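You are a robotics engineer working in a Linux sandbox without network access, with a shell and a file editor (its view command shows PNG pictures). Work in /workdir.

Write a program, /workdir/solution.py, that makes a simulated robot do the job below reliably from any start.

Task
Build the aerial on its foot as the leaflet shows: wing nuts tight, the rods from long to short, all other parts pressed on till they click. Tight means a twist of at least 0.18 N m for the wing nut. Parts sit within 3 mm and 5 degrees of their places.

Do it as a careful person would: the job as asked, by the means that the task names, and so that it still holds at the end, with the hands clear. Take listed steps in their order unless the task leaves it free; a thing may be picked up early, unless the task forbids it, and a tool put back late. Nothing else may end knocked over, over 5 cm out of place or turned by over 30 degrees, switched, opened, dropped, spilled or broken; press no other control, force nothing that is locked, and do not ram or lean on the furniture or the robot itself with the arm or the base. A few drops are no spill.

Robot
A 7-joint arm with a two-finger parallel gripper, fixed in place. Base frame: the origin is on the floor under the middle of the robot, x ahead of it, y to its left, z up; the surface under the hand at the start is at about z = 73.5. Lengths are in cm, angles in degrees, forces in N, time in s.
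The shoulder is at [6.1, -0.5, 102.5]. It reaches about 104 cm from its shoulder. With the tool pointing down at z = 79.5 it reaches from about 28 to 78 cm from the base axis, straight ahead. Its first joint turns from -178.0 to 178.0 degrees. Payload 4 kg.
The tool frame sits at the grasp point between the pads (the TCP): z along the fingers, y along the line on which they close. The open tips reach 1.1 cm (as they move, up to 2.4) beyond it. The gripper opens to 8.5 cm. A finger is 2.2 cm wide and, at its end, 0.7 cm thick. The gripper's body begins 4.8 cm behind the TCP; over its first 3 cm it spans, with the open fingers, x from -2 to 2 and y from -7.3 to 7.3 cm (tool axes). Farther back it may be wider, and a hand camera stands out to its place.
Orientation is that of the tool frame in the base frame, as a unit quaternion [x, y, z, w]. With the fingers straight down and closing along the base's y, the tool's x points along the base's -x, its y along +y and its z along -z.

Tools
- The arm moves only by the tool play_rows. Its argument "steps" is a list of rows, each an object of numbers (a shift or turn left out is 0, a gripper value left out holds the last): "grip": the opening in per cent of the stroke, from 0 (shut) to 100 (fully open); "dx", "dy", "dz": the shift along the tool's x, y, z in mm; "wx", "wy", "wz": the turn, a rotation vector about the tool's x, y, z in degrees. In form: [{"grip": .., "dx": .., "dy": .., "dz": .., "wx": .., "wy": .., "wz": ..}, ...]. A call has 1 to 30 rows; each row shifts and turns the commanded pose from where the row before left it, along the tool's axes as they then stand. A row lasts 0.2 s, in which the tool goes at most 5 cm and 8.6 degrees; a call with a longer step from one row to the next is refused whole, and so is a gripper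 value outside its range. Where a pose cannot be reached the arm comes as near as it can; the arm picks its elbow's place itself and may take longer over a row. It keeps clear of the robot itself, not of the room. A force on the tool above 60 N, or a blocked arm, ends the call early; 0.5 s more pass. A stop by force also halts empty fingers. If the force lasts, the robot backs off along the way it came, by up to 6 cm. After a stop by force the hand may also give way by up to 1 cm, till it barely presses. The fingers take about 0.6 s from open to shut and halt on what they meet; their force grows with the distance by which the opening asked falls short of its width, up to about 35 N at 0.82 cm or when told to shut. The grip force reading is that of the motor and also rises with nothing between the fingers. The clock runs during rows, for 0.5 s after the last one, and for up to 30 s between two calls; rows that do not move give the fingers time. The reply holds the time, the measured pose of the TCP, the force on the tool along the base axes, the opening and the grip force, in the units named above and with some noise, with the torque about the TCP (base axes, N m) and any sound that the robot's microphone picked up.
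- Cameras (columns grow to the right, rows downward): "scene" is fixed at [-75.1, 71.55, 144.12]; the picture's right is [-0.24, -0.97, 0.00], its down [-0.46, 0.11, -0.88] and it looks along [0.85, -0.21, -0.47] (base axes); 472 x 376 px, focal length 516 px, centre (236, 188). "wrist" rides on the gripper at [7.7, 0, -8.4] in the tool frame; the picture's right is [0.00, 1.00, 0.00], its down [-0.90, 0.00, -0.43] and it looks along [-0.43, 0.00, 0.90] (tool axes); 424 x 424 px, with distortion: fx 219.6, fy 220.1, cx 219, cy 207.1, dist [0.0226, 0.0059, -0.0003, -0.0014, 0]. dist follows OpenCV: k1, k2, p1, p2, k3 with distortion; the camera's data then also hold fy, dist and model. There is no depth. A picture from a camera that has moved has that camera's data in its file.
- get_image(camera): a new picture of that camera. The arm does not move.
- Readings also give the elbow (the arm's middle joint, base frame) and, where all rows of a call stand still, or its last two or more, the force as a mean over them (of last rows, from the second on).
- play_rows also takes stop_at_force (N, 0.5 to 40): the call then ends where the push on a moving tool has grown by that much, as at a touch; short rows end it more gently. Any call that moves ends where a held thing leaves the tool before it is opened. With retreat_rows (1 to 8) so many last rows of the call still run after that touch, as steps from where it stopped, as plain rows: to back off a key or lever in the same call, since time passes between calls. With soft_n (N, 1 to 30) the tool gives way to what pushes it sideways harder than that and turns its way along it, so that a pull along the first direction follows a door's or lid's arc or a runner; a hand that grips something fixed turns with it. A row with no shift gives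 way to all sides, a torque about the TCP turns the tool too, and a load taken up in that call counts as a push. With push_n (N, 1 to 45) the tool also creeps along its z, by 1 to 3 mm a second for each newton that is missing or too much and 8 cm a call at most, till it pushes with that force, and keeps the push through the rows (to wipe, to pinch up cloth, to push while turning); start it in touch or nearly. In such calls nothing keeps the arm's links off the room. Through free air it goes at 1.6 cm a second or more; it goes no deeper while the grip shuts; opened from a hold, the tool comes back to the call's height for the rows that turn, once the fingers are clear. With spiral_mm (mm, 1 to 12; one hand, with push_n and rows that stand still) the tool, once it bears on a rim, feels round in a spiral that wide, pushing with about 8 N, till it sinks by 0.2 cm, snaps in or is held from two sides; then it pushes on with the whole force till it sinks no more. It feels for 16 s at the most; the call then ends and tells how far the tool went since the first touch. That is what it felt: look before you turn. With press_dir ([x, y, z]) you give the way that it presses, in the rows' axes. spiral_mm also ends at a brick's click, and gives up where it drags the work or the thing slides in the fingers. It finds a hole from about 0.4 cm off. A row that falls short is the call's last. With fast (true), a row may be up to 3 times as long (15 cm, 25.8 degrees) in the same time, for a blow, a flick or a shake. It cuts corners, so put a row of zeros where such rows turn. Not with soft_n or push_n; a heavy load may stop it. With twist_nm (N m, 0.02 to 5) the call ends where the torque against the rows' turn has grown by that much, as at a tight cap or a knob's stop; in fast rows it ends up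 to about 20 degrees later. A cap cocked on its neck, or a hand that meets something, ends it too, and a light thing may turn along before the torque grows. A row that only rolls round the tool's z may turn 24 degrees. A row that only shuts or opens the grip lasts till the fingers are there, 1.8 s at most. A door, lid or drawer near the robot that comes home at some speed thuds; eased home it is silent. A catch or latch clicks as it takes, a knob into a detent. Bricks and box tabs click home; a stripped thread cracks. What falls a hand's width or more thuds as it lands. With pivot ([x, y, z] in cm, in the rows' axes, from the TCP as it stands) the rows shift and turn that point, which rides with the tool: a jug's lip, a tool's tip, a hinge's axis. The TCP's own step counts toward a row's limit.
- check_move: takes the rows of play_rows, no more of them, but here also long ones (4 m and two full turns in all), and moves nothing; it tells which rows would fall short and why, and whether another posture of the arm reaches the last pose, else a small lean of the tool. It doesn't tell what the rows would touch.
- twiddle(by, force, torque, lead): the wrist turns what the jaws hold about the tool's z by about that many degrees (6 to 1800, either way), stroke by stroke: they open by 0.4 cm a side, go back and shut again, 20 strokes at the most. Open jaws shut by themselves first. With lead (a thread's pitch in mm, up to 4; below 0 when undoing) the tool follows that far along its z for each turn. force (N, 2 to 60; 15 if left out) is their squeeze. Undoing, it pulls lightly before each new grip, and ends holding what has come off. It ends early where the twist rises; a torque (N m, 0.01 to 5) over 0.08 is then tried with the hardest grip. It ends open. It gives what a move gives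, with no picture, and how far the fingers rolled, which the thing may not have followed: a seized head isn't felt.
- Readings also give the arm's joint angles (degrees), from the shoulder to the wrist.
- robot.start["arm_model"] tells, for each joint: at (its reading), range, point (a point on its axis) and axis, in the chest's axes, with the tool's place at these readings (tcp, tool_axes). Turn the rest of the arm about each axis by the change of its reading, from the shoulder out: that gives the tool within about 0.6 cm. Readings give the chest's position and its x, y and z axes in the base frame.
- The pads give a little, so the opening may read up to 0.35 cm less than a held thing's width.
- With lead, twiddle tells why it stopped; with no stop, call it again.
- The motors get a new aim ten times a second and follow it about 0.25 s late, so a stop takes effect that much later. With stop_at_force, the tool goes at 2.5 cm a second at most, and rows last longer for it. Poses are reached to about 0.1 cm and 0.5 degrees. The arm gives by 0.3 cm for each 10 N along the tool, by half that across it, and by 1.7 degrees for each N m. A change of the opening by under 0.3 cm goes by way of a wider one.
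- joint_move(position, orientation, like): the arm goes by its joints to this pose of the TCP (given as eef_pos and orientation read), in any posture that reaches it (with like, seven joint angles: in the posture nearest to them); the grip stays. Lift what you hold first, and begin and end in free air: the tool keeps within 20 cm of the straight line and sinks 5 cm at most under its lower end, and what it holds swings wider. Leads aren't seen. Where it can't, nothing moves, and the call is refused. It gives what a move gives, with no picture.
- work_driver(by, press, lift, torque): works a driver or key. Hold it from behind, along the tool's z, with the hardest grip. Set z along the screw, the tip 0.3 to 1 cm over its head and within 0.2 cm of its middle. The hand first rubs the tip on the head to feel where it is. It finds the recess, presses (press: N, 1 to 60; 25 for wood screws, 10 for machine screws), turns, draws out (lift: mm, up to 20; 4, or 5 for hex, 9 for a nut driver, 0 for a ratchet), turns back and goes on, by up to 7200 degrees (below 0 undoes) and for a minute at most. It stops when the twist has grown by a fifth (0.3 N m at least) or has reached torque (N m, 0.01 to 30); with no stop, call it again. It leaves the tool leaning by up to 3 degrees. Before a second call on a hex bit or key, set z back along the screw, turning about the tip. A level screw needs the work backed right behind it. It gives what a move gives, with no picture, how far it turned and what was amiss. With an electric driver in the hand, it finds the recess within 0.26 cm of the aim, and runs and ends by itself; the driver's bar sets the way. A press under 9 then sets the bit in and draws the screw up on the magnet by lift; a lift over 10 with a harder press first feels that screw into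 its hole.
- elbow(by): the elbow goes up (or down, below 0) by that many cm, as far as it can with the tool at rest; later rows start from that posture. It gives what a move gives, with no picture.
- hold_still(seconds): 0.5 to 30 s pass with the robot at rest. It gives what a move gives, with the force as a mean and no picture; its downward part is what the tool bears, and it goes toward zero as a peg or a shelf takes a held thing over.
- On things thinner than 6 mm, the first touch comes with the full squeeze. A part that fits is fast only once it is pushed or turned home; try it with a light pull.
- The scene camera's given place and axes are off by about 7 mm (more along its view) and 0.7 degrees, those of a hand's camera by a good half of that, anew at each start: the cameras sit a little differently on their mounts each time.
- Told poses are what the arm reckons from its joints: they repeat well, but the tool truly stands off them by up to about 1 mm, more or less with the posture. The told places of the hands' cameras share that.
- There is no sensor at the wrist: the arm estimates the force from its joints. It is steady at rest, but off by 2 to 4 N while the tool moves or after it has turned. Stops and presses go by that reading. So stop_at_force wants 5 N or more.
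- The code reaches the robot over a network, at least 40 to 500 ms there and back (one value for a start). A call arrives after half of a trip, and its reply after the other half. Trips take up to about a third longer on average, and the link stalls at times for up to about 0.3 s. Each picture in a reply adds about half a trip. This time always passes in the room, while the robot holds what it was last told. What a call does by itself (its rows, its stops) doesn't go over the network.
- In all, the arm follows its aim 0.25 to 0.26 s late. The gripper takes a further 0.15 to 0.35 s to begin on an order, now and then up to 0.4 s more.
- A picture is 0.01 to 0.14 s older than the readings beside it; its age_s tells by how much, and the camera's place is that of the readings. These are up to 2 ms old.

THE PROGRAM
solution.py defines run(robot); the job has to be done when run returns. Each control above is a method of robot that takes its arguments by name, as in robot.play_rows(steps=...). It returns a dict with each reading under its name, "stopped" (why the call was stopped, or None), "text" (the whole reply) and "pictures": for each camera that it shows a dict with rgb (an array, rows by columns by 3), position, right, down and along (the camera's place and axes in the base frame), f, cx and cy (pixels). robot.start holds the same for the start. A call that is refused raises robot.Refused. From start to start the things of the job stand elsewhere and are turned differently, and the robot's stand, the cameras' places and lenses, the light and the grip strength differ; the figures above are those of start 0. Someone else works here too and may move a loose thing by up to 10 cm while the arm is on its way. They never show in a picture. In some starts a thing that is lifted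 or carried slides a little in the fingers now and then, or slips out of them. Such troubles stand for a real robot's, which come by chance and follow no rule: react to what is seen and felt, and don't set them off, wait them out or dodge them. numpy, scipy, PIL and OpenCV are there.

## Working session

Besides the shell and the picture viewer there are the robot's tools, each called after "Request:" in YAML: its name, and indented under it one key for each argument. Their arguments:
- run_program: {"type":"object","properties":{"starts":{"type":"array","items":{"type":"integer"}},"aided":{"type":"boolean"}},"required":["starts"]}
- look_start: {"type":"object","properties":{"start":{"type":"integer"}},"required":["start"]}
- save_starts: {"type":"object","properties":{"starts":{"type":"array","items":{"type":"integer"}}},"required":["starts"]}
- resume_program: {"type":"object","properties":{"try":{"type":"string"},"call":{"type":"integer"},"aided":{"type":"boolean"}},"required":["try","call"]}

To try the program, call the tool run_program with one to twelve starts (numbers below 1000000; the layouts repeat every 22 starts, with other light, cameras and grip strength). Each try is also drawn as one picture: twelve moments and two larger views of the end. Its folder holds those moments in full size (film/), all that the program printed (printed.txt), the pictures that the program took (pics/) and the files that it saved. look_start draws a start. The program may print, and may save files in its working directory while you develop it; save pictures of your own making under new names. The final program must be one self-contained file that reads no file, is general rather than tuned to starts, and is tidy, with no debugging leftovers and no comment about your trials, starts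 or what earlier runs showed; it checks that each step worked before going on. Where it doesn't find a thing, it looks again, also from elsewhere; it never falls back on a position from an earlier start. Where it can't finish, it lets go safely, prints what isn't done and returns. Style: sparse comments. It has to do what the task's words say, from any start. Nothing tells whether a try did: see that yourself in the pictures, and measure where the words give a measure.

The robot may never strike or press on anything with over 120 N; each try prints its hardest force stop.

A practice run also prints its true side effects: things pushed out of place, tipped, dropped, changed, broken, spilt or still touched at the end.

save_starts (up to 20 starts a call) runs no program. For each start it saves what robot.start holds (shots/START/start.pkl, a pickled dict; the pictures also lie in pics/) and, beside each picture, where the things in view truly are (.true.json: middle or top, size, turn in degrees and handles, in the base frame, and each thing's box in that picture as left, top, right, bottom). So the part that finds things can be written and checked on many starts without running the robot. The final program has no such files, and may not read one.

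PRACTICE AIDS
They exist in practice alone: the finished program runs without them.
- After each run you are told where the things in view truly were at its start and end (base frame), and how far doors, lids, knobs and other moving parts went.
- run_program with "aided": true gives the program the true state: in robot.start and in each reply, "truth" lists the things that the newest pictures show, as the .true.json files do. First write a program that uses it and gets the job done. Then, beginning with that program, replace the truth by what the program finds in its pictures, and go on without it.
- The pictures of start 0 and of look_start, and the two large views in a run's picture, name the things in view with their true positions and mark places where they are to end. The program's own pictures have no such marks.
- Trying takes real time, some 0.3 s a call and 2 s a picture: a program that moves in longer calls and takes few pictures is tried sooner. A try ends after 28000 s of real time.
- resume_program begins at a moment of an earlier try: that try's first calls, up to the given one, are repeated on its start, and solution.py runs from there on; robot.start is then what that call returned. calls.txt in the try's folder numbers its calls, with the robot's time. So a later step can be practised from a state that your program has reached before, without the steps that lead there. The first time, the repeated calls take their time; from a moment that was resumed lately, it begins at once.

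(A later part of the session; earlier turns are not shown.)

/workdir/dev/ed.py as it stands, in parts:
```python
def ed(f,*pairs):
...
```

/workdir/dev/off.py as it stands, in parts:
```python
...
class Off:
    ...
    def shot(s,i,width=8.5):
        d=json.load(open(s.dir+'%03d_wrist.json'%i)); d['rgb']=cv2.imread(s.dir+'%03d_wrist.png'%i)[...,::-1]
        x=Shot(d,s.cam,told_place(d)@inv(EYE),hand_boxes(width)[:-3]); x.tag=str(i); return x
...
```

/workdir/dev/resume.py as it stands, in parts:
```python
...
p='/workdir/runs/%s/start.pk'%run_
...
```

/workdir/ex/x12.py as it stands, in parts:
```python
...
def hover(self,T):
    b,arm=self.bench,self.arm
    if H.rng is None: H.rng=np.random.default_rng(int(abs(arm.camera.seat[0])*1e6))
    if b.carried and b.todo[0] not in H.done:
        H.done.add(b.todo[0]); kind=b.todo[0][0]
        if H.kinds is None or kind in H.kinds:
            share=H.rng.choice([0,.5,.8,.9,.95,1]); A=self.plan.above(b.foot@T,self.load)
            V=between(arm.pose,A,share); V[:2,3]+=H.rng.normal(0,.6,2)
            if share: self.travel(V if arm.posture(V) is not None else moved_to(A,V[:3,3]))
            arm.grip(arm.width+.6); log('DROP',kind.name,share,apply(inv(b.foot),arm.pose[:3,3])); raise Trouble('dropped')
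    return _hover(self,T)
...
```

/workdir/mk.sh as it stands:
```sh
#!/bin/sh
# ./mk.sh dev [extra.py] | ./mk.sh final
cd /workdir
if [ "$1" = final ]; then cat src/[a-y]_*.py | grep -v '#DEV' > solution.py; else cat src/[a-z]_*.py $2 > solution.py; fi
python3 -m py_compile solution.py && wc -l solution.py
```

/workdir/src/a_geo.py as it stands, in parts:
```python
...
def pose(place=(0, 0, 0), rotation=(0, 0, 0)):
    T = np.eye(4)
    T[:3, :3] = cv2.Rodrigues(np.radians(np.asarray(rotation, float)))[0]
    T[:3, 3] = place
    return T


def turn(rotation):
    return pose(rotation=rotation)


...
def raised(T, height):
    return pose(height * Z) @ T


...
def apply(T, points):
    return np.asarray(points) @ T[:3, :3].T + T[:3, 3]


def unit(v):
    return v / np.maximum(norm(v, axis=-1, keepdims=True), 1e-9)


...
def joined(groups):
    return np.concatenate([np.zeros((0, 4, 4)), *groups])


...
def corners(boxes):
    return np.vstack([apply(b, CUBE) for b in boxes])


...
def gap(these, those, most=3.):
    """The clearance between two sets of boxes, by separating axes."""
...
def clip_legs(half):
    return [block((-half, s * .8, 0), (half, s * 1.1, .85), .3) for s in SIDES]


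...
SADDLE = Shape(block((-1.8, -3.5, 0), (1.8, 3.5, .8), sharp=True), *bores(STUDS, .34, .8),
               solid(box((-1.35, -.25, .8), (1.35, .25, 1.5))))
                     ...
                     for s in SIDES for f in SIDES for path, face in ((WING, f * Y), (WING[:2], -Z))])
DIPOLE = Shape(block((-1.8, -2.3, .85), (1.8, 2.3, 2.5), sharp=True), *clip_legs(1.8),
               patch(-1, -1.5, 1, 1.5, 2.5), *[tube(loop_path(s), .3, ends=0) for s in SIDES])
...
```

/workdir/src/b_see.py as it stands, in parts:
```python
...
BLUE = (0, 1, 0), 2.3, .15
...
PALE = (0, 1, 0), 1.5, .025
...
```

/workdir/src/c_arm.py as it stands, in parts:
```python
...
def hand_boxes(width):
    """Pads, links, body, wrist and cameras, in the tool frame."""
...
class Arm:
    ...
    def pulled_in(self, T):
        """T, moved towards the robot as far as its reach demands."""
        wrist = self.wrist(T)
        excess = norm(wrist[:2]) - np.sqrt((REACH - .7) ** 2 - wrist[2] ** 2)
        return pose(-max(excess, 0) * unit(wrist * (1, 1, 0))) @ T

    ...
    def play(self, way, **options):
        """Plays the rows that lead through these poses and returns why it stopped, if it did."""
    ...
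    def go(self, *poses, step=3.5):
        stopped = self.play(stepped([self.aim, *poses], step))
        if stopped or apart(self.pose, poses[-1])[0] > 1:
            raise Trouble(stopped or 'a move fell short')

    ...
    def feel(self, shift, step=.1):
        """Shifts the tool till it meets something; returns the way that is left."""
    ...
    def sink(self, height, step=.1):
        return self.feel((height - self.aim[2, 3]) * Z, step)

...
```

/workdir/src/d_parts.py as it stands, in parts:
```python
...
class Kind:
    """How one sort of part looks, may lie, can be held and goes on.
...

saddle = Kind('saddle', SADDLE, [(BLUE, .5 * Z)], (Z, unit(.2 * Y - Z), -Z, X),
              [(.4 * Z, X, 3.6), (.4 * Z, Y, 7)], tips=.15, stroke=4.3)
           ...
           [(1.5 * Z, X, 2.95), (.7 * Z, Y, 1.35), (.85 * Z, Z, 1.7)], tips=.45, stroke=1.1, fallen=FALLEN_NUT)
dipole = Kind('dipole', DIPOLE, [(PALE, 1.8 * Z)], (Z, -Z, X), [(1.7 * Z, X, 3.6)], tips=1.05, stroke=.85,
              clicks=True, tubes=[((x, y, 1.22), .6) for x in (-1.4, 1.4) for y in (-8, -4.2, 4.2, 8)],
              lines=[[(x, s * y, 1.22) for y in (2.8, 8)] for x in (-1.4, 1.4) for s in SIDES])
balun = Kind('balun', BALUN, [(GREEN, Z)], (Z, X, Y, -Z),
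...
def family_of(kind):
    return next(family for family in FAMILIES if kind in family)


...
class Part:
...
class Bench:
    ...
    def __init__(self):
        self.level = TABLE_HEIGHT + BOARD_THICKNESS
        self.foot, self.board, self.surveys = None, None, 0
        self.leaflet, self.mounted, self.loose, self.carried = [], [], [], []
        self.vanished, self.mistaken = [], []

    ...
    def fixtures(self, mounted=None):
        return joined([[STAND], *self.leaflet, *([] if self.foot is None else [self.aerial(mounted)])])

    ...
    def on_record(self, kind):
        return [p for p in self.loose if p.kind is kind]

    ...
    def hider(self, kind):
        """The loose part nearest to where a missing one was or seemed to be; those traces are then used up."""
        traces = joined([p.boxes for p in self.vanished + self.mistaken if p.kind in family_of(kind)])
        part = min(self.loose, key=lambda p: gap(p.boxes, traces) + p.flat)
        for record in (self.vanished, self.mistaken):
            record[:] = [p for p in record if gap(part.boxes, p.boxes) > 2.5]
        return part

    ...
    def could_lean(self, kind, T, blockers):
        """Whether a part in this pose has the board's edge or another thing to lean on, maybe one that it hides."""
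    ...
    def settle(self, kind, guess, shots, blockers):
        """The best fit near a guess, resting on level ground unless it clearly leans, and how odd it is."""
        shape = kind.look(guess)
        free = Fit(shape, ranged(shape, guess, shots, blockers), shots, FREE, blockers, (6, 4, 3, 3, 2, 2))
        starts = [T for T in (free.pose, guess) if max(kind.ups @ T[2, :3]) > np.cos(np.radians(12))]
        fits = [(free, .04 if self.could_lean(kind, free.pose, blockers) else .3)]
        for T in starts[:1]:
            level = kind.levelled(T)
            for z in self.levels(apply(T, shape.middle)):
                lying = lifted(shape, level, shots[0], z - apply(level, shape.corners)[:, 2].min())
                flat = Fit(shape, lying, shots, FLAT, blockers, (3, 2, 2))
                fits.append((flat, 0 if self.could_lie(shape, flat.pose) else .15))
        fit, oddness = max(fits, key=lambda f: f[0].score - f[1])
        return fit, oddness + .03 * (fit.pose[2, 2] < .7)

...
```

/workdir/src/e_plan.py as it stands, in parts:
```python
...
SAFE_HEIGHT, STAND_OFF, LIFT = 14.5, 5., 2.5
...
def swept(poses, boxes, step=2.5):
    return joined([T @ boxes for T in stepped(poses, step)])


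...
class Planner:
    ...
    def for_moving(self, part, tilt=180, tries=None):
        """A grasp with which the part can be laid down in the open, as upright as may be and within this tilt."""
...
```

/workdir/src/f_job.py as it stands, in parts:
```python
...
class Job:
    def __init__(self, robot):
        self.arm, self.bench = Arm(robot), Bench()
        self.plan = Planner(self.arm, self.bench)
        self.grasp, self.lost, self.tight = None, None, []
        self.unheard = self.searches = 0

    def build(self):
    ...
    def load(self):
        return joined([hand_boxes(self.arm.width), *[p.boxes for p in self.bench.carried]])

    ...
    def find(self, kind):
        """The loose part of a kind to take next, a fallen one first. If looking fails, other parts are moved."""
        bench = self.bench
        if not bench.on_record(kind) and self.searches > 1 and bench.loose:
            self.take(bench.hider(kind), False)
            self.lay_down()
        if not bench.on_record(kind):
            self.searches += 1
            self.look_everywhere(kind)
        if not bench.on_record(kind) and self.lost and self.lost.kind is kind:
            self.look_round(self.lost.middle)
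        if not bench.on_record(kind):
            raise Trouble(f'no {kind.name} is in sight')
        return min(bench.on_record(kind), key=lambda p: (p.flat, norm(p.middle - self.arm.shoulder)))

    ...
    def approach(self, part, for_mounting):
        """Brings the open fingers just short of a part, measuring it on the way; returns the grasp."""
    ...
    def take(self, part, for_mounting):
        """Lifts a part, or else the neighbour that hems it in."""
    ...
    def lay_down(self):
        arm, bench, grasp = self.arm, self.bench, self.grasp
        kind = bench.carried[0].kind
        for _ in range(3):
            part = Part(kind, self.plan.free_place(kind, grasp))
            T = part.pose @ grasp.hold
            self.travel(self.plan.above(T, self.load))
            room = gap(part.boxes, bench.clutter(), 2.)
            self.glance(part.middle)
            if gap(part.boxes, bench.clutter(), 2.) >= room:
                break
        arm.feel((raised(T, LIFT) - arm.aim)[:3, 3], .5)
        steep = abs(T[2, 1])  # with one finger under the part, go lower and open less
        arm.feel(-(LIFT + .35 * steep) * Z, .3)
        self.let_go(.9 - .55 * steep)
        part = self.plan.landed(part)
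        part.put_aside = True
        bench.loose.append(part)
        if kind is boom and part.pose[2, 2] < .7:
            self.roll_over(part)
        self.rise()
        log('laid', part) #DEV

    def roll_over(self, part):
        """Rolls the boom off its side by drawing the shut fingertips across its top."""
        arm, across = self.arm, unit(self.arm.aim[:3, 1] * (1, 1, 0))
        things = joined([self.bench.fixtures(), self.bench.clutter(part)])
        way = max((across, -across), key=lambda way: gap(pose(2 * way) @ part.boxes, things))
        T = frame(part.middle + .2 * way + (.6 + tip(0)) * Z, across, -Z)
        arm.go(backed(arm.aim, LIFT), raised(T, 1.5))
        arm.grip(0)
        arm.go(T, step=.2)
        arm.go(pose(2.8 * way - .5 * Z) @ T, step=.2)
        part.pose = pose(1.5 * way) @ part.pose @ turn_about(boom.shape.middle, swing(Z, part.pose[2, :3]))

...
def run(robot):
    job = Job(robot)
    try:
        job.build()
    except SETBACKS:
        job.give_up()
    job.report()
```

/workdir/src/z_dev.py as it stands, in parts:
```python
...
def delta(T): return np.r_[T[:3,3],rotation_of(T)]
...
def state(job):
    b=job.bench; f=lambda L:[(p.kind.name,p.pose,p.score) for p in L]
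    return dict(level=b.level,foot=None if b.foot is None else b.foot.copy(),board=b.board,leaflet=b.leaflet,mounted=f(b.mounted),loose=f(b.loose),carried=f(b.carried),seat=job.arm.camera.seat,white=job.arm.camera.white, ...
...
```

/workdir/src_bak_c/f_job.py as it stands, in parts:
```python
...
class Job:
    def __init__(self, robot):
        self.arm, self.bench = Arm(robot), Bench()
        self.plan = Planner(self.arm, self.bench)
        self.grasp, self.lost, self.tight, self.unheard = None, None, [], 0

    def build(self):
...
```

```bash
cd /workdir && cp -r src src_bak_d && cat > /tmp/e1.py <<'EOF'
exec(open('/workdir/dev/ed.py').read())
ed('a_geo.py',"*clip_legs(1.8),","*clip_legs(1.2),")
ed('d_parts.py',
"""saddle = Kind('saddle', SADDLE, [(BLUE, .5 * Z)], (Z, unit(.2 * Y - Z), -Z, X),""",
"""saddle = Kind('saddle', SADDLE, [(BLUE, .5 * Z)], (Z, unit(.2 * Y - Z), -Z, X, unit(X - .64 * Z)),""",
"""dipole = Kind('dipole', DIPOLE, [(PALE, 1.8 * Z)], (Z, -Z, X), [(1.7 * Z, X, 3.6)], tips=1.05, stroke=.85,
              clicks=True, tubes=[((x, y, 1.22), .6) for x in (-1.4, 1.4) for y in (-8, -4.2, 4.2, 8)],
""",
"""dipole = Kind('dipole', DIPOLE, [(PALE, 1.8 * Z)], (Z, -Z, X, unit(X + .71 * Z)), [(1.7 * Z, X, 3.6)],
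              tips=1.05, stroke=.85, clicks=True,
              tubes=[((x, y, 1.22), .6) for x in (-1.4, 1.4) for y in (-8, -4.2, 4.2, 8)],
""",
"""        self.foot, self.board, self.surveys = None, None, 0
""","""        self.foot, self.board, self.surveys, self.searches = None, None, 0, 0
""",
'''        """The loose part nearest to where a missing one was or seemed to be; those traces are then used up."""
        traces = joined([p.boxes for p in self.vanished + self.mistaken if p.kind in family_of(kind)])
        part = min(self.loose, key=lambda p: gap(p.boxes, traces) + p.flat)
        for record in (self.vanished, self.mistaken):
''','''        """A loose part that leans, or lies near where a missing one seemed to be; those traces are then used up."""
        traces = joined([p.boxes for p in self.vanished + self.mistaken if p.kind in family_of(kind)])
        suspects = [p for p in self.loose if not p.flat or gap(p.boxes, traces, 10.) < 10]
        part = min(suspects, key=lambda p: gap(p.boxes, traces) + p.flat, default=None)
        for record in (self.vanished, self.mistaken) if part else ():
''',
"""        fits = [(free, .04 if self.could_lean(kind, free.pose, blockers) else .3)]
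""","""        fits = [(free, .04 if self.could_lean(kind, free.pose, blockers) else .3 if self.searches < 2 else .15)]
""")
ed('f_job.py',
"""        self.grasp, self.lost, self.tight = None, None, []
        self.unheard = self.searches = 0
""","""        self.grasp, self.lost, self.tight, self.unheard = None, None, [], 0
""",
"            self.searches = 0\n","            self.bench.searches = 0\n",
"""        if not bench.on_record(kind) and self.searches > 1 and bench.loose:
            self.take(bench.hider(kind), False)
            self.lay_down()
        if not bench.on_record(kind):
            self.searches += 1
""","""        hider = not bench.on_record(kind) and bench.searches > 1 and bench.hider(kind)
        if hider:
            self.take(hider, False)
            self.lay_down()
        if not bench.on_record(kind):
            bench.searches += 1
""",
"""        arm.feel((raised(T, LIFT) - arm.aim)[:3, 3], .5)
        steep = abs(T[2, 1])  # with one finger under the part, go lower and open less
        arm.feel(-(LIFT + .35 * steep) * Z, .3)
""","""        if arm.feel((raised(T, LIFT) - arm.aim)[:3, 3], .5) > .5 and kind.lines:
            self.swing_back(part, T)
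        steep = abs(T[2, 1])  # with one finger under the part, go lower and open less
        arm.sink(T[2, 3] - .35 * steep, .3)
        log('lowered', arm.pose[2, 3] - T[2, 3]) #DEV
""",
'''    def roll_over(self, part):
''','''    def swing_back(self, part, T):
        """Levels a long part that has swung down in the fingers, by drawing it over its low end."""
        arm, height = self.arm, self.arm.pose[2, 3]
        end = max(corners(part.boxes) - apply(T, 2 * Z), key=norm)
        axis = T[:3, 1] * np.sign(np.cross(end, T[:3, 1])[2])
        arc = [pose(end - apply(turn(a * axis), end)) @ T for a in range(90, 0, -2)]
        arc = [arm.pulled_in(V) for V in arc if V[2, 3] < height + .3]
        log('SWING', height - T[2, 3], norm(end), len(arc)) #DEV
        if gap(swept(arc, hand_boxes(arm.width)), self.bench.fixtures()) > .5:
            start = raised(arc[0], height - arc[0][2, 3])
            arm.go(raised(arm.pose, 1), raised(start, 1), start, step=1)
            arm.play(arc, push_n=8, press_dir=(-T[2, :3]).tolist())

    def roll_over(self, part):
''')
EOF
python3 /tmp/e1.py; cat dev/resume.py; cat dev/ed.py
```

```text
# resume.py RUN SHOT [extra.py]: builds a solution.py that goes on from that shot's state; prints the call number
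import sys,base64,subprocess
exec(open('/workdir/dev/util.py').read())
run_,n=sys.argv[1],int(sys.argv[2])
d=records(run_)[n]
p='/workdir/runs/%s/start.pk'%run_
st=pickle.load(open(p if os.path.exists(p) else '/workdir/shots/%s/start.pkl'%run_.split('start')[1],'rb'))
st=dict(st,pictures={'wrist':{k:v for k,v in st['pictures']['wrist'].items() if k!='rgb'}})
blob=base64.b64encode(pickle.dumps((st,d['state']))).decode()
open('/workdir/ex/_r.py','w').write('import base64\nDEV.resume=pickle.loads(base64.b64decode(%r))\n'%blob+(open(sys.argv[3]).read() if len(sys.argv)>3 else ''))
subprocess.run(['/workdir/mk.sh','dev','ex/_r.py'])
c=[l for l in open('/workdir/runs/%s/calls.txt'%run_) if 'get_image' in l][n]
print('call',int(c.split()[0])-1,c,[m[0] for m in d['state']['mounted']],d['state']['carried'])
def ed(f,*pairs):
    p='/workdir/src/'+f; s=open(p).read()
    for a,b in zip(pairs[::2],pairs[1::2]):
        if isinstance(a,tuple):
            assert s.count(a[0])==1,(s.count(a[0]),a[0]); i=s.index(a[0]); j=s.index(a[1],i+len(a[0])) if a[1] else len(s); s=s[:i]+b+s[j:]
        else:
            assert s.count(a)==1,(s.count(a),a); s=s.replace(a,b)
    open(p,'w').write(s)
```

Request:
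save_starts:
  starts: [109]

```text
shots/109: start.pkl, pics/000_scene.true.json, pics/000_wrist.true.json
```

```bash
cd /workdir && cat > ex/x14.py <<'EOF'
def build(self):
    arm,b=self.arm,self.bench
    p=Part(long_rod,pose((89.1,-.8,73.5),151*Z)); b.loose.append(p)
    self.grasp=self.plan.for_moving(p); b.loose.remove(p)
    b.carried=[Part(long_rod,inv(self.grasp.hold))]
    log('hold',delta(self.grasp.hold))
    self.lay_down(); arm.shot()
    self.approach(b.loose[-1],True)
_play=Arm.play
def play(self,way,**o):
    if 'push_n' not in o: return _play(self,way,**o)
    for i in range(0,len(way)-1,5):
        _play(self,way[i:i+6],**o); self.shot(); log('arc',way[min(i+5,len(way)-1)][:3,3],self.pose[:3,3],self.reading['contact_force'],self.reading['stopped'],[(t['centre'],t['tilt']) for t in DEV.now if t['name']=='long director rod' and t['centre'][0]<55])
Job.build=build; Arm.play=play
EOF
cat > dev/o4.py <<'EOF'
import base64,subprocess
exec(open('/workdir/dev/off.py').read())
o=Off('039_start109',5); b=o.b
for k,x,y,a in ((reflector,22.3,43.8,-60),(balun,30.1,58.7,75),(cover,39.3,15.5,30),(long_rod,71.3,-5.2,-75),(medium_rod,58.6,-3.8,-30),(medium_rod,51.7,3.2,-90),(short_rod,71.6,2.2,135),(short_rod,69.9,7.4,-75)):
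    b.loose.append(Part(k,pose((x,y,74.6),a*Z)))
class J: bench=b; grasp=None
class A: camera=o.cam
J.arm=A
st=pickle.load(open('/workdir/shots/109/start.pkl','rb'))
st=dict(st,pictures={'wrist':{k:v for k,v in st['pictures']['wrist'].items() if k!='rgb'}})
blob=base64.b64encode(pickle.dumps((st,state(J)))).decode()
open('/workdir/ex/_r.py','w').write('import base64\nDEV.resume=pickle.loads(base64.b64decode(%r))\n'%blob+open(sys.argv[1]).read())
subprocess.run(['/workdir/mk.sh','dev','ex/_r.py'])
EOF
sleep 3; python3 dev/o4.py ex/x14.py
```

```text
2217 solution.py
```

Request:
resume_program:
  try: "039_start109"
  call: 726
  aided: true

```text
start 109: the program ran to its end; ended at 1519 s after 31 calls; force stops 0; side effects: none; picture: runs/041_start109/film.png
truly, at the start (base frame, cm): aerial foot middle [50.0, 26.0, 80.0], turned -45.0 degrees; boom saddle middle [40.1, 49.5, 75.3], turned -19.0 degrees; aerial boom middle [40.0, 16.1, 75.3], turned -45.0 degrees; clamp plate middle [57.8, 14.7, 75.0], turned -45.0 degrees; wing nut middle [52.9, 41.6, 75.5], turned 61.0 degrees; wing nut middle [46.4, 42.4, 75.5], turned -130.0 degrees; reflector rod middle [21.0, 43.9, 75.7], turned -55.0 degrees; dipole loop middle [16.5, 56.5, 74.8], turned 143.0 degrees; balun block middle [37.2, 55.5, 75.6], turned 78.0 degrees; dipole cover middle [26.0, 20.4, 75.3], turned 36.0 degrees; long director rod middle [89.1, -0.8, 74.6], turned 151.0 degrees; long director rod middle [70.8, 9.4, 75.7], turned -45.0 degrees; medium director rod middle [64.0, 7.7, 75.7], turned -45.0 degrees; medium director rod middle [71.4, -11.5, 75.7], turned -95.0 degrees; short director rod middle [79.8, 5.5, 75.7], turned 131.0 degrees; short director rod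 middle [69.1, 2.6, 75.7], turned -45.0 degrees
truly, at the end (base frame, cm): aerial foot middle [50.0, 26.0, 80.0], turned -45.0 degrees; boom saddle middle [50.0, 26.0, 81.9], turned -46.0 degrees; aerial boom middle [49.3, 26.8, 82.7], turned -45.0 degrees; clamp plate middle [50.0, 26.0, 83.9], turned -46.0 degrees; wing nut middle [51.8, 27.7, 85.3], turned 140.0 degrees; wing nut middle [48.2, 24.2, 85.3], turned 33.0 degrees; reflector rod middle [22.4, 43.8, 75.7], turned -60.0 degrees; dipole loop middle [19.5, 35.8, 76.3], turned 117.0 degrees; balun block middle [30.1, 58.7, 75.6], turned 75.0 degrees; dipole cover middle [39.3, 15.5, 75.3], turned 30.0 degrees; long director rod middle [46.5, 12.5, 75.5], turned -48.0 degrees; long director rod middle [71.3, -5.2, 75.7], turned -75.0 degrees; medium director rod middle [58.6, -3.8, 75.7], turned -30.0 degrees; medium director rod middle [51.7, 3.2, 75.7], turned -90.0 degrees; short director rod middle [71.6, 2.2, 75.7], turned 135.0 degrees; short director rod middle [69.9, 7.4, 75.7], turned -75.0 degrees
Not mounted: dipole, reflector, balun, cover, long rod, long rod, medium rod, medium rod, short rod, short rod.
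Wing nuts tight: 0 of 2. Clicks missing: 0.
```

```bash
cd /workdir && cut -c1-200 runs/041_start109/log.txt; cut -c1-170 runs/041_start109/calls.log | head -24
```

```text
   0 #-1 hold [.55 3.71 3.23 115 -112 -8.03]
1486 #0 SWING 11.42 12.33 38
1491 #1 arc [46 17 89] [46 17 89] [-0.9, 0.2, 6.3] None [([47.7, 17.2, 82.8], 73)]
1492 #2 arc [45 16 88] [45 16 88] [-2.8, 0.0, 7.1] None [([46.9, 16.1, 82.3], 72)]
1494 #3 arc [44 14 86] [44 14 87] [-3.5, -0.5, 3.9] None [([46.4, 15.0, 81.6], 72)]
1496 #4 arc [43 13 85] [43 13 86] [-2.1, -2.1, 5.3] None [([46.0, 14.1, 80.8], 72)]
1498 #5 arc [43 12 83] [43 12 84] [-1.1, -1.9, 2.2] None [([46.0, 13.4, 79.8], 72)]
1499 #6 arc [43 11 81] [43 11 83] [-0.5, -0.2, 0.6] None [([46.1, 12.9, 78.6], 72)]
1501 #7 arc [43 10 79] [43 10 81] [0.5, 0.0, 0.0] None [([46.4, 12.5, 77.3], 72)]
1502 #8 arc [43 9.91 78] [43 9.89 79] [-0.8, -1.8, 0.6] None [([46.6, 12.4, 76.4], 72)]
1505 #8 lowered 0.05
1508 #8 laid <long r 1.00 (46.6,12.1) t0 e-0.02,-0.34,-0.70 y32 T72>
1512 #10 confirm <long r 1.00 (46.6,12.1) t0 e0.08,-0.44,0.20 y3 T90> <long r 0.68 (46.5,12.4) t90 e0.01,-0.07,-0.04 y-4 T90>
1519 #11 confirm <long r 0.68 (46.5,12.4) t90 e0.01,-0.07,-0.04 y-4 T90> <long r 0.69 (46.5,12.4) t90 e0.02,-0.08,-0.04 y8 T90>
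1519 #11 END cpu 11.22 MB 125
1481.7 joint_move 0   [38.44, 11.22, 92.33] F [1.9, -1.2, 1.0] T [0.45, 0.28, -0.04] w 0.69 24.1 j [31, 6, -1, 131, 29, 32, -9]   
1484.6 play_rows 27  {'stop_at_force': 8.0} [39.78, 10.82, 89.22] F [-0.5, 2.3, 1.2] T [-0.44, -0.03, 0.03] w 0.69 24.5 j [31, 12, 1, 132, 35, 25, -14]  stopped in row 9:
1485.7 play_rows 20  {'stop_at_force': 8.0} [39.81, 10.86, 89.24] F [0.0, -1.3, 0.9] T [0.19, 0.3, -0.1] w 0.63 24.1 j [31, 12, 1, 132, 35, 25, -14]  stopped in row 2: th
1489.1 play_rows 14   [47.06, 18.79, 89.28] F [0.7, -2.7, 3.3] T [0.43, 0.37, 0.07] w 0.63 24.7 j [34, 23, -1, 115, 31, 33, -13]   
1490.7 play_rows 5  {'push_n': 8, 'press_dir': [-0.16514923091291267, -0.30901699437494745, 0.9366078308002487]} [45.86, 17.31, 88.85] F [-0.9, 0.2, 6.3] T [0.19, 0.27, -
1492.4 play_rows 5  {'push_n': 8, 'press_dir': [-0.16514923091291267, -0.30901699437494745, 0.9366078308002487]} [44.74, 15.76, 88.1] F [-2.8, 0.0, 7.1] T [0.09, 0.21, -0
1494.1 play_rows 5  {'push_n': 8, 'press_dir': [-0.16514923091291267, -0.30901699437494745, 0.9366078308002487]} [43.85, 14.2, 87.07] F [-3.5, -0.5, 3.9] T [0.12, 0.14, 0
1495.8 play_rows 5  {'push_n': 8, 'press_dir': [-0.16514923091291267, -0.30901699437494745, 0.9366078308002487]} [43.27, 12.82, 85.87] F [-2.1, -2.1, 5.3] T [0.26, 0.41, 
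1497.6 play_rows 5  {'push_n': 8, 'press_dir': [-0.16514923091291267, -0.30901699437494745, 0.9366078308002487]} [43.04, 11.7, 84.41] F [-1.1, -1.9, 2.2] T [0.26, 0.25, 0
1499.4 play_rows 5  {'push_n': 8, 'press_dir': [-0.16514923091291267, -0.30901699437494745, 0.9366078308002487]} [43.05, 10.86, 82.64] F [-0.5, -0.2, 0.6] T [0.0, 0.01, -
1501.1 play_rows 5  {'push_n': 8, 'press_dir': [-0.16514923091291267, -0.30901699437494745, 0.9366078308002487]} [43.29, 10.13, 80.64] F [0.5, 0.0, 0.0] T [0.01, 0.08, -0
1502.2 play_rows 2  {'push_n': 8, 'press_dir': [-0.16514923091291267, -0.30901699437494745, 0.9366078308002487]} [43.46, 9.89, 79.33] F [-0.8, -1.8, 0.6] T [0.2, -0.12, 0
1504.4 play_rows 6  {'stop_at_force': 7.0} [43.48, 9.82, 77.96] F [0.9, 0.0, -0.3] T [0.08, 0.08, 0.0] w 0.63 24.4 j [47, 36, 30, 135, 47, -6, -26]  stopped in row 6: the
1505.2 play_rows 1  {'stop_at_force': 7.0} [43.46, 9.84, 77.87] F [-0.5, 0.0, 3.4] T [-0.08, -0.06, -0.16] w 0.69 24.3 j [48, 36, 31, 136, 47, -6, -26]   
1506.4 play_rows 1 16.706360624632694  [43.39, 9.92, 77.69] F [0.0, 1.3, 2.6] T [-0.11, 0.16, -0.07] w 1.41 0.1 j [47, 36, 30, 135, 47, -5, -26]   
1508.2 play_rows 5   [38.35, 11.28, 92.02] F [-1.6, 0.8, 1.7] T [-0.08, -0.09, -0.03] w 1.41 0.0 j [33, 7, 1, 131, 29, 32, -10]   
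1511.5 joint_move 0   [52.24, 6.36, 91.47] F [-2.0, 0.6, 2.3] T [-0.02, -0.23, -0.03] w 1.41 0.1 j [6, 29, -2, 94, 1, 57, 36]   
1517.4 play_rows 1 27.05882352941176  [52.21, 6.38, 91.49] F [-0.2, -0.2, 1.6] T [0.09, 0.05, -0.04] w 2.28 0.0 j [6, 29, -2, 94, 1, 57, 36]   
1519.2 play_rows 6   [45.66, 8.18, 82.27] F [0.1, 0.1, 2.0] T [0.03, 0.11, -0.09] w 2.28 0.1 j [-3, 38, -6, 102, -13, 53, 48]   
```

```bash
cd /workdir && cat > ex/x15.py <<'EOF'
_build=Job.build
def build(self):
    arm,b=self.arm,self.bench
    p=Part(long_rod,pose((89.1,-.8,73.5),151*Z)); b.loose.append(p)
    self.grasp=self.plan.for_moving(p); b.loose.remove(p)
    b.carried=[Part(long_rod,inv(self.grasp.hold))]
    self.tight=[p for p in b.mounted if p.kind is nut]
    _build(self)
Job.build=build
EOF
python3 dev/o4.py ex/x15.py
```

```text
2212 solution.py
```

Request:
resume_program:
  try: "039_start109"
  call: 726
  aided: true

```text
start 109: the program ran to its end; ended at 1916 s after 252 calls; force stops 0; side effects: none; picture: runs/042_start109/film.png
truly, at the start (base frame, cm): aerial foot middle [50.0, 26.0, 80.0], turned -45.0 degrees; boom saddle middle [40.1, 49.5, 75.3], turned -19.0 degrees; aerial boom middle [40.0, 16.1, 75.3], turned -45.0 degrees; clamp plate middle [57.8, 14.7, 75.0], turned -45.0 degrees; wing nut middle [52.9, 41.6, 75.5], turned 61.0 degrees; wing nut middle [46.4, 42.4, 75.5], turned -130.0 degrees; reflector rod middle [21.0, 43.9, 75.7], turned -55.0 degrees; dipole loop middle [16.5, 56.5, 74.8], turned 143.0 degrees; balun block middle [37.2, 55.5, 75.6], turned 78.0 degrees; dipole cover middle [26.0, 20.4, 75.3], turned 36.0 degrees; long director rod middle [89.1, -0.8, 74.6], turned 151.0 degrees; long director rod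 middle [70.8, 9.4, 75.7], turned -45.0 degrees; medium director rod middle [64.0, 7.7, 75.7], turned -45.0 degrees; medium director rod middle [71.4, -11.5, 75.7], turned -95.0 degrees; short director rod middle [79.8, 5.5, 75.7], turned 131.0 degrees; short director rod middle [69.1, 2.6, 75.7], turned -45.0 degrees
truly, at the end (base frame, cm): aerial foot middle [50.0, 26.0, 80.0], turned -46.0 degrees; boom saddle middle [50.0, 26.0, 81.9], turned -46.0 degrees; aerial boom middle [49.3, 26.8, 82.7], turned -46.0 degrees; clamp plate middle [50.0, 26.0, 83.9], turned -47.0 degrees; wing nut middle [51.8, 27.7, 85.3], turned 139.0 degrees; wing nut middle [48.2, 24.2, 85.3], turned 33.0 degrees; reflector rod middle [36.1, 40.3, 83.8], turned -46.0 degrees; dipole loop middle [40.1, 36.2, 83.9], turned 135.0 degrees; dipole cover middle [40.1, 36.2, 86.0], turned 134.0 degrees; long director rod middle [43.9, 32.3, 83.8], turned -45.0 degrees; long director rod middle [46.9, 29.3, 83.8], turned -45.0 degrees; medium director rod middle [56.4, 19.6, 83.8], turned -46.0 degrees; medium director rod middle [53.3, 22.7, 83.8], turned -46.0 degrees; short director rod middle [62.5, 13.3, 83.8], turned 134.0 degrees; short director rod middle [59.4, 16.5, 83.8], turned -46.0 degrees; beige work board middle [47.5, 23.5, 74.0], turned -45.0 degrees
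Not mounted: nothing.
Wing nuts tight: 2 of 2. Clicks missing: 0.
```

```bash
cd /workdir && grep -E "SWING|lowered|laid|take|TROUBLE|search|MOUNTED|sits dip|HEARD" runs/042_start109/log.txt | cut -c1-150 | head -24; sed -n 4,8p runs/042_start109/calls.log | cut -c1-220
```

```text
1488 #0 SWING 11.44 12.33 38
1501 #0 lowered 0.65
1505 #0 laid <long r 1.00 (46.6,12.1) t0 e6.48,1.36,-10.40 y-83 T74>
1511 #2 search <dipole 0.61 (19.6,35.8) t55 e0.06,0.01,0.00 y0 T53>
1533 #5 take <dipole 0.71 (19.6,35.7) t55 e0.07,-0.08,0.01 y0 T53> move 0.60 3.00 36.62 [83 52 .60 78 20 82 -64]
1561 #6 lowered -0.05
1565 #6 laid <dipole 1.00 (20.3,34.7) t0 e0.78,-1.09,-0.45 y3 T53>
1573 #8 take <dipole 0.74 (20.3,34.8) t0 e0.10,-0.02,0.05 y0> mount 3.60 6.00 0.01 [68 28 1.00 118 -.80 35 -36]
1596 #11 sits dipole 0.61 1.00 [-.03 .01 .00 -.00 .00 -.35]
1596 #11 MOUNTED <dipole 1.00 (40.2,36.1) t0 e0.08,-0.08,0.02 y-1>
1602 #13 take <reflec 0.69 (22.4,43.9) t0 e0.04,0.05,0.00 y-0> mount 1.80 4.20 0.00 [69 36 -.50 99 .20 44 -40]
1624 #16 MOUNTED <reflec 1.00 (36.1,40.2) t0 e0.14,-0.06,-0.03 y0>
1631 #18 take <balun 0.82 (30.2,58.7) t0 e0.10,-0.03,0.00 y0> mount 1.90 4.30 0.00 [68 55 1.10 58 -1.10 67 -82]
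1654 #21 MOUNTED <balun 1.00 (40.2,36.1) t0 e0.09,-0.11,-0.03 y0>
1662 #23 take <cover 0.81 (39.4,15.5) t0 e0.06,0.00,0.05 y0> mount 3.60 6.00 0.00 [25 28 1.00 119 -1.10 33 -83]
1689 #26 MOUNTED <cover 1.00 (40.2,36.1) t0 e0.12,-0.11,-0.08 y0>
1701 #28 take <long r 0.71 (46.7,12.1) t90 e-0.00,0.02,-0.04 y-5 T90> move 0.70 2.30 18.00 [-2.60 38 -5.30 101 -13 53 49]
1742 #29 lowered 0.05
1745 #29 laid <long r 1.00 (41.4,14.0) t0 e-5.32,1.88,0.20 y-72 T90>
1755 #31 take <long r 0.72 (41.3,13.7) t0 e0.09,0.02,0.00 y0> mount 1.80 4.20 0.00 [21 28 .10 117 .10 35 -46]
1777 #34 MOUNTED <long r 1.00 (44.0,32.3) t0 e0.08,-0.03,-0.03 y-1>
1783 #36 take <long r 0.70 (71.2,-5.2) t0 e-0.08,-0.03,-0.00 y0> mount 1.80 4.20 0.00 [-4.80 59 -.30 51 .20 71 20]
1803 #39 MOUNTED <long r 1.00 (46.9,29.3) t0 e0.02,-0.04,-0.03 y-1>
1810 #41 take <medium 0.69 (51.7,3.2) t0 e-0.03,-0.04,-0.00 y-0> mount 1.80 4.20 0.00 [3.30 35 -.60 102 .40 43 -4.00]
1487.8 play_rows 20  {'stop_at_force': 8.0} [39.82, 10.89, 89.26] F [-1.9, 0.1, 1.6] T [0.04, -0.02, 0.01] w 0.63 24.1 j [31, 12, 1, 132, 34, 26, -13]  stopped in row 2: the force on the tool changed by as much as was as
1491.3 play_rows 15   [47.21, 18.79, 89.3] F [-0.9, 0.9, 1.8] T [-0.16, 0.09, -0.02] w 0.63 24.3 j [34, 23, -1, 114, 30, 33, -12]   
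1497.9 play_rows 30  {'push_n': 8, 'press_dir': [-0.16514923091291267, -0.30901699437494745, 0.9366078308002487]} [43.15, 10.8, 82.67] F [-1.9, -0.2, 0.5] T [-0.06, -0.02, 0.13] w 0.63 24.3 j [37, 25, 14, 132, 45, 10, -2
1499.9 play_rows 7  {'push_n': 8, 'press_dir': [-0.16514923091291267, -0.30901699437494745, 0.9366078308002487]} [43.55, 9.88, 78.9] F [-0.3, -1.3, 0.3] T [0.18, -0.15, 0.09] w 0.63 24.3 j [44, 33, 26, 135, 47, -2, -25] 
1500.9 play_rows 2  {'stop_at_force': 7.0} [43.58, 9.76, 78.47] F [0.6, -2.3, 3.2] T [-0.04, -0.09, -0.08] w 0.69 24.2 j [45, 34, 28, 135, 47, -3, -25]   
```

```bash
cd /workdir && sed -e '/^H.kinds=/d' -e 's/^H.done=.*/H.done={LEAFLET[i] for i in (4,10,11,12,14)}/' -e 's/\[0,.5,.8,.9,.95,1\]/[0,0,.3,.5,.7,.9,1]/' ex/x12.py > ex/x16.py && tail -4 ex/x16.py && ./mk.sh dev ex/x16.py
```

```text
_print=print
def print(*a,**k):
    if k or not str(a[0]).startswith(('Trouble','One view')): _print(*a,**k)
H.done={LEAFLET[i] for i in (4,10,11,12,14)}
2234 solution.py
```

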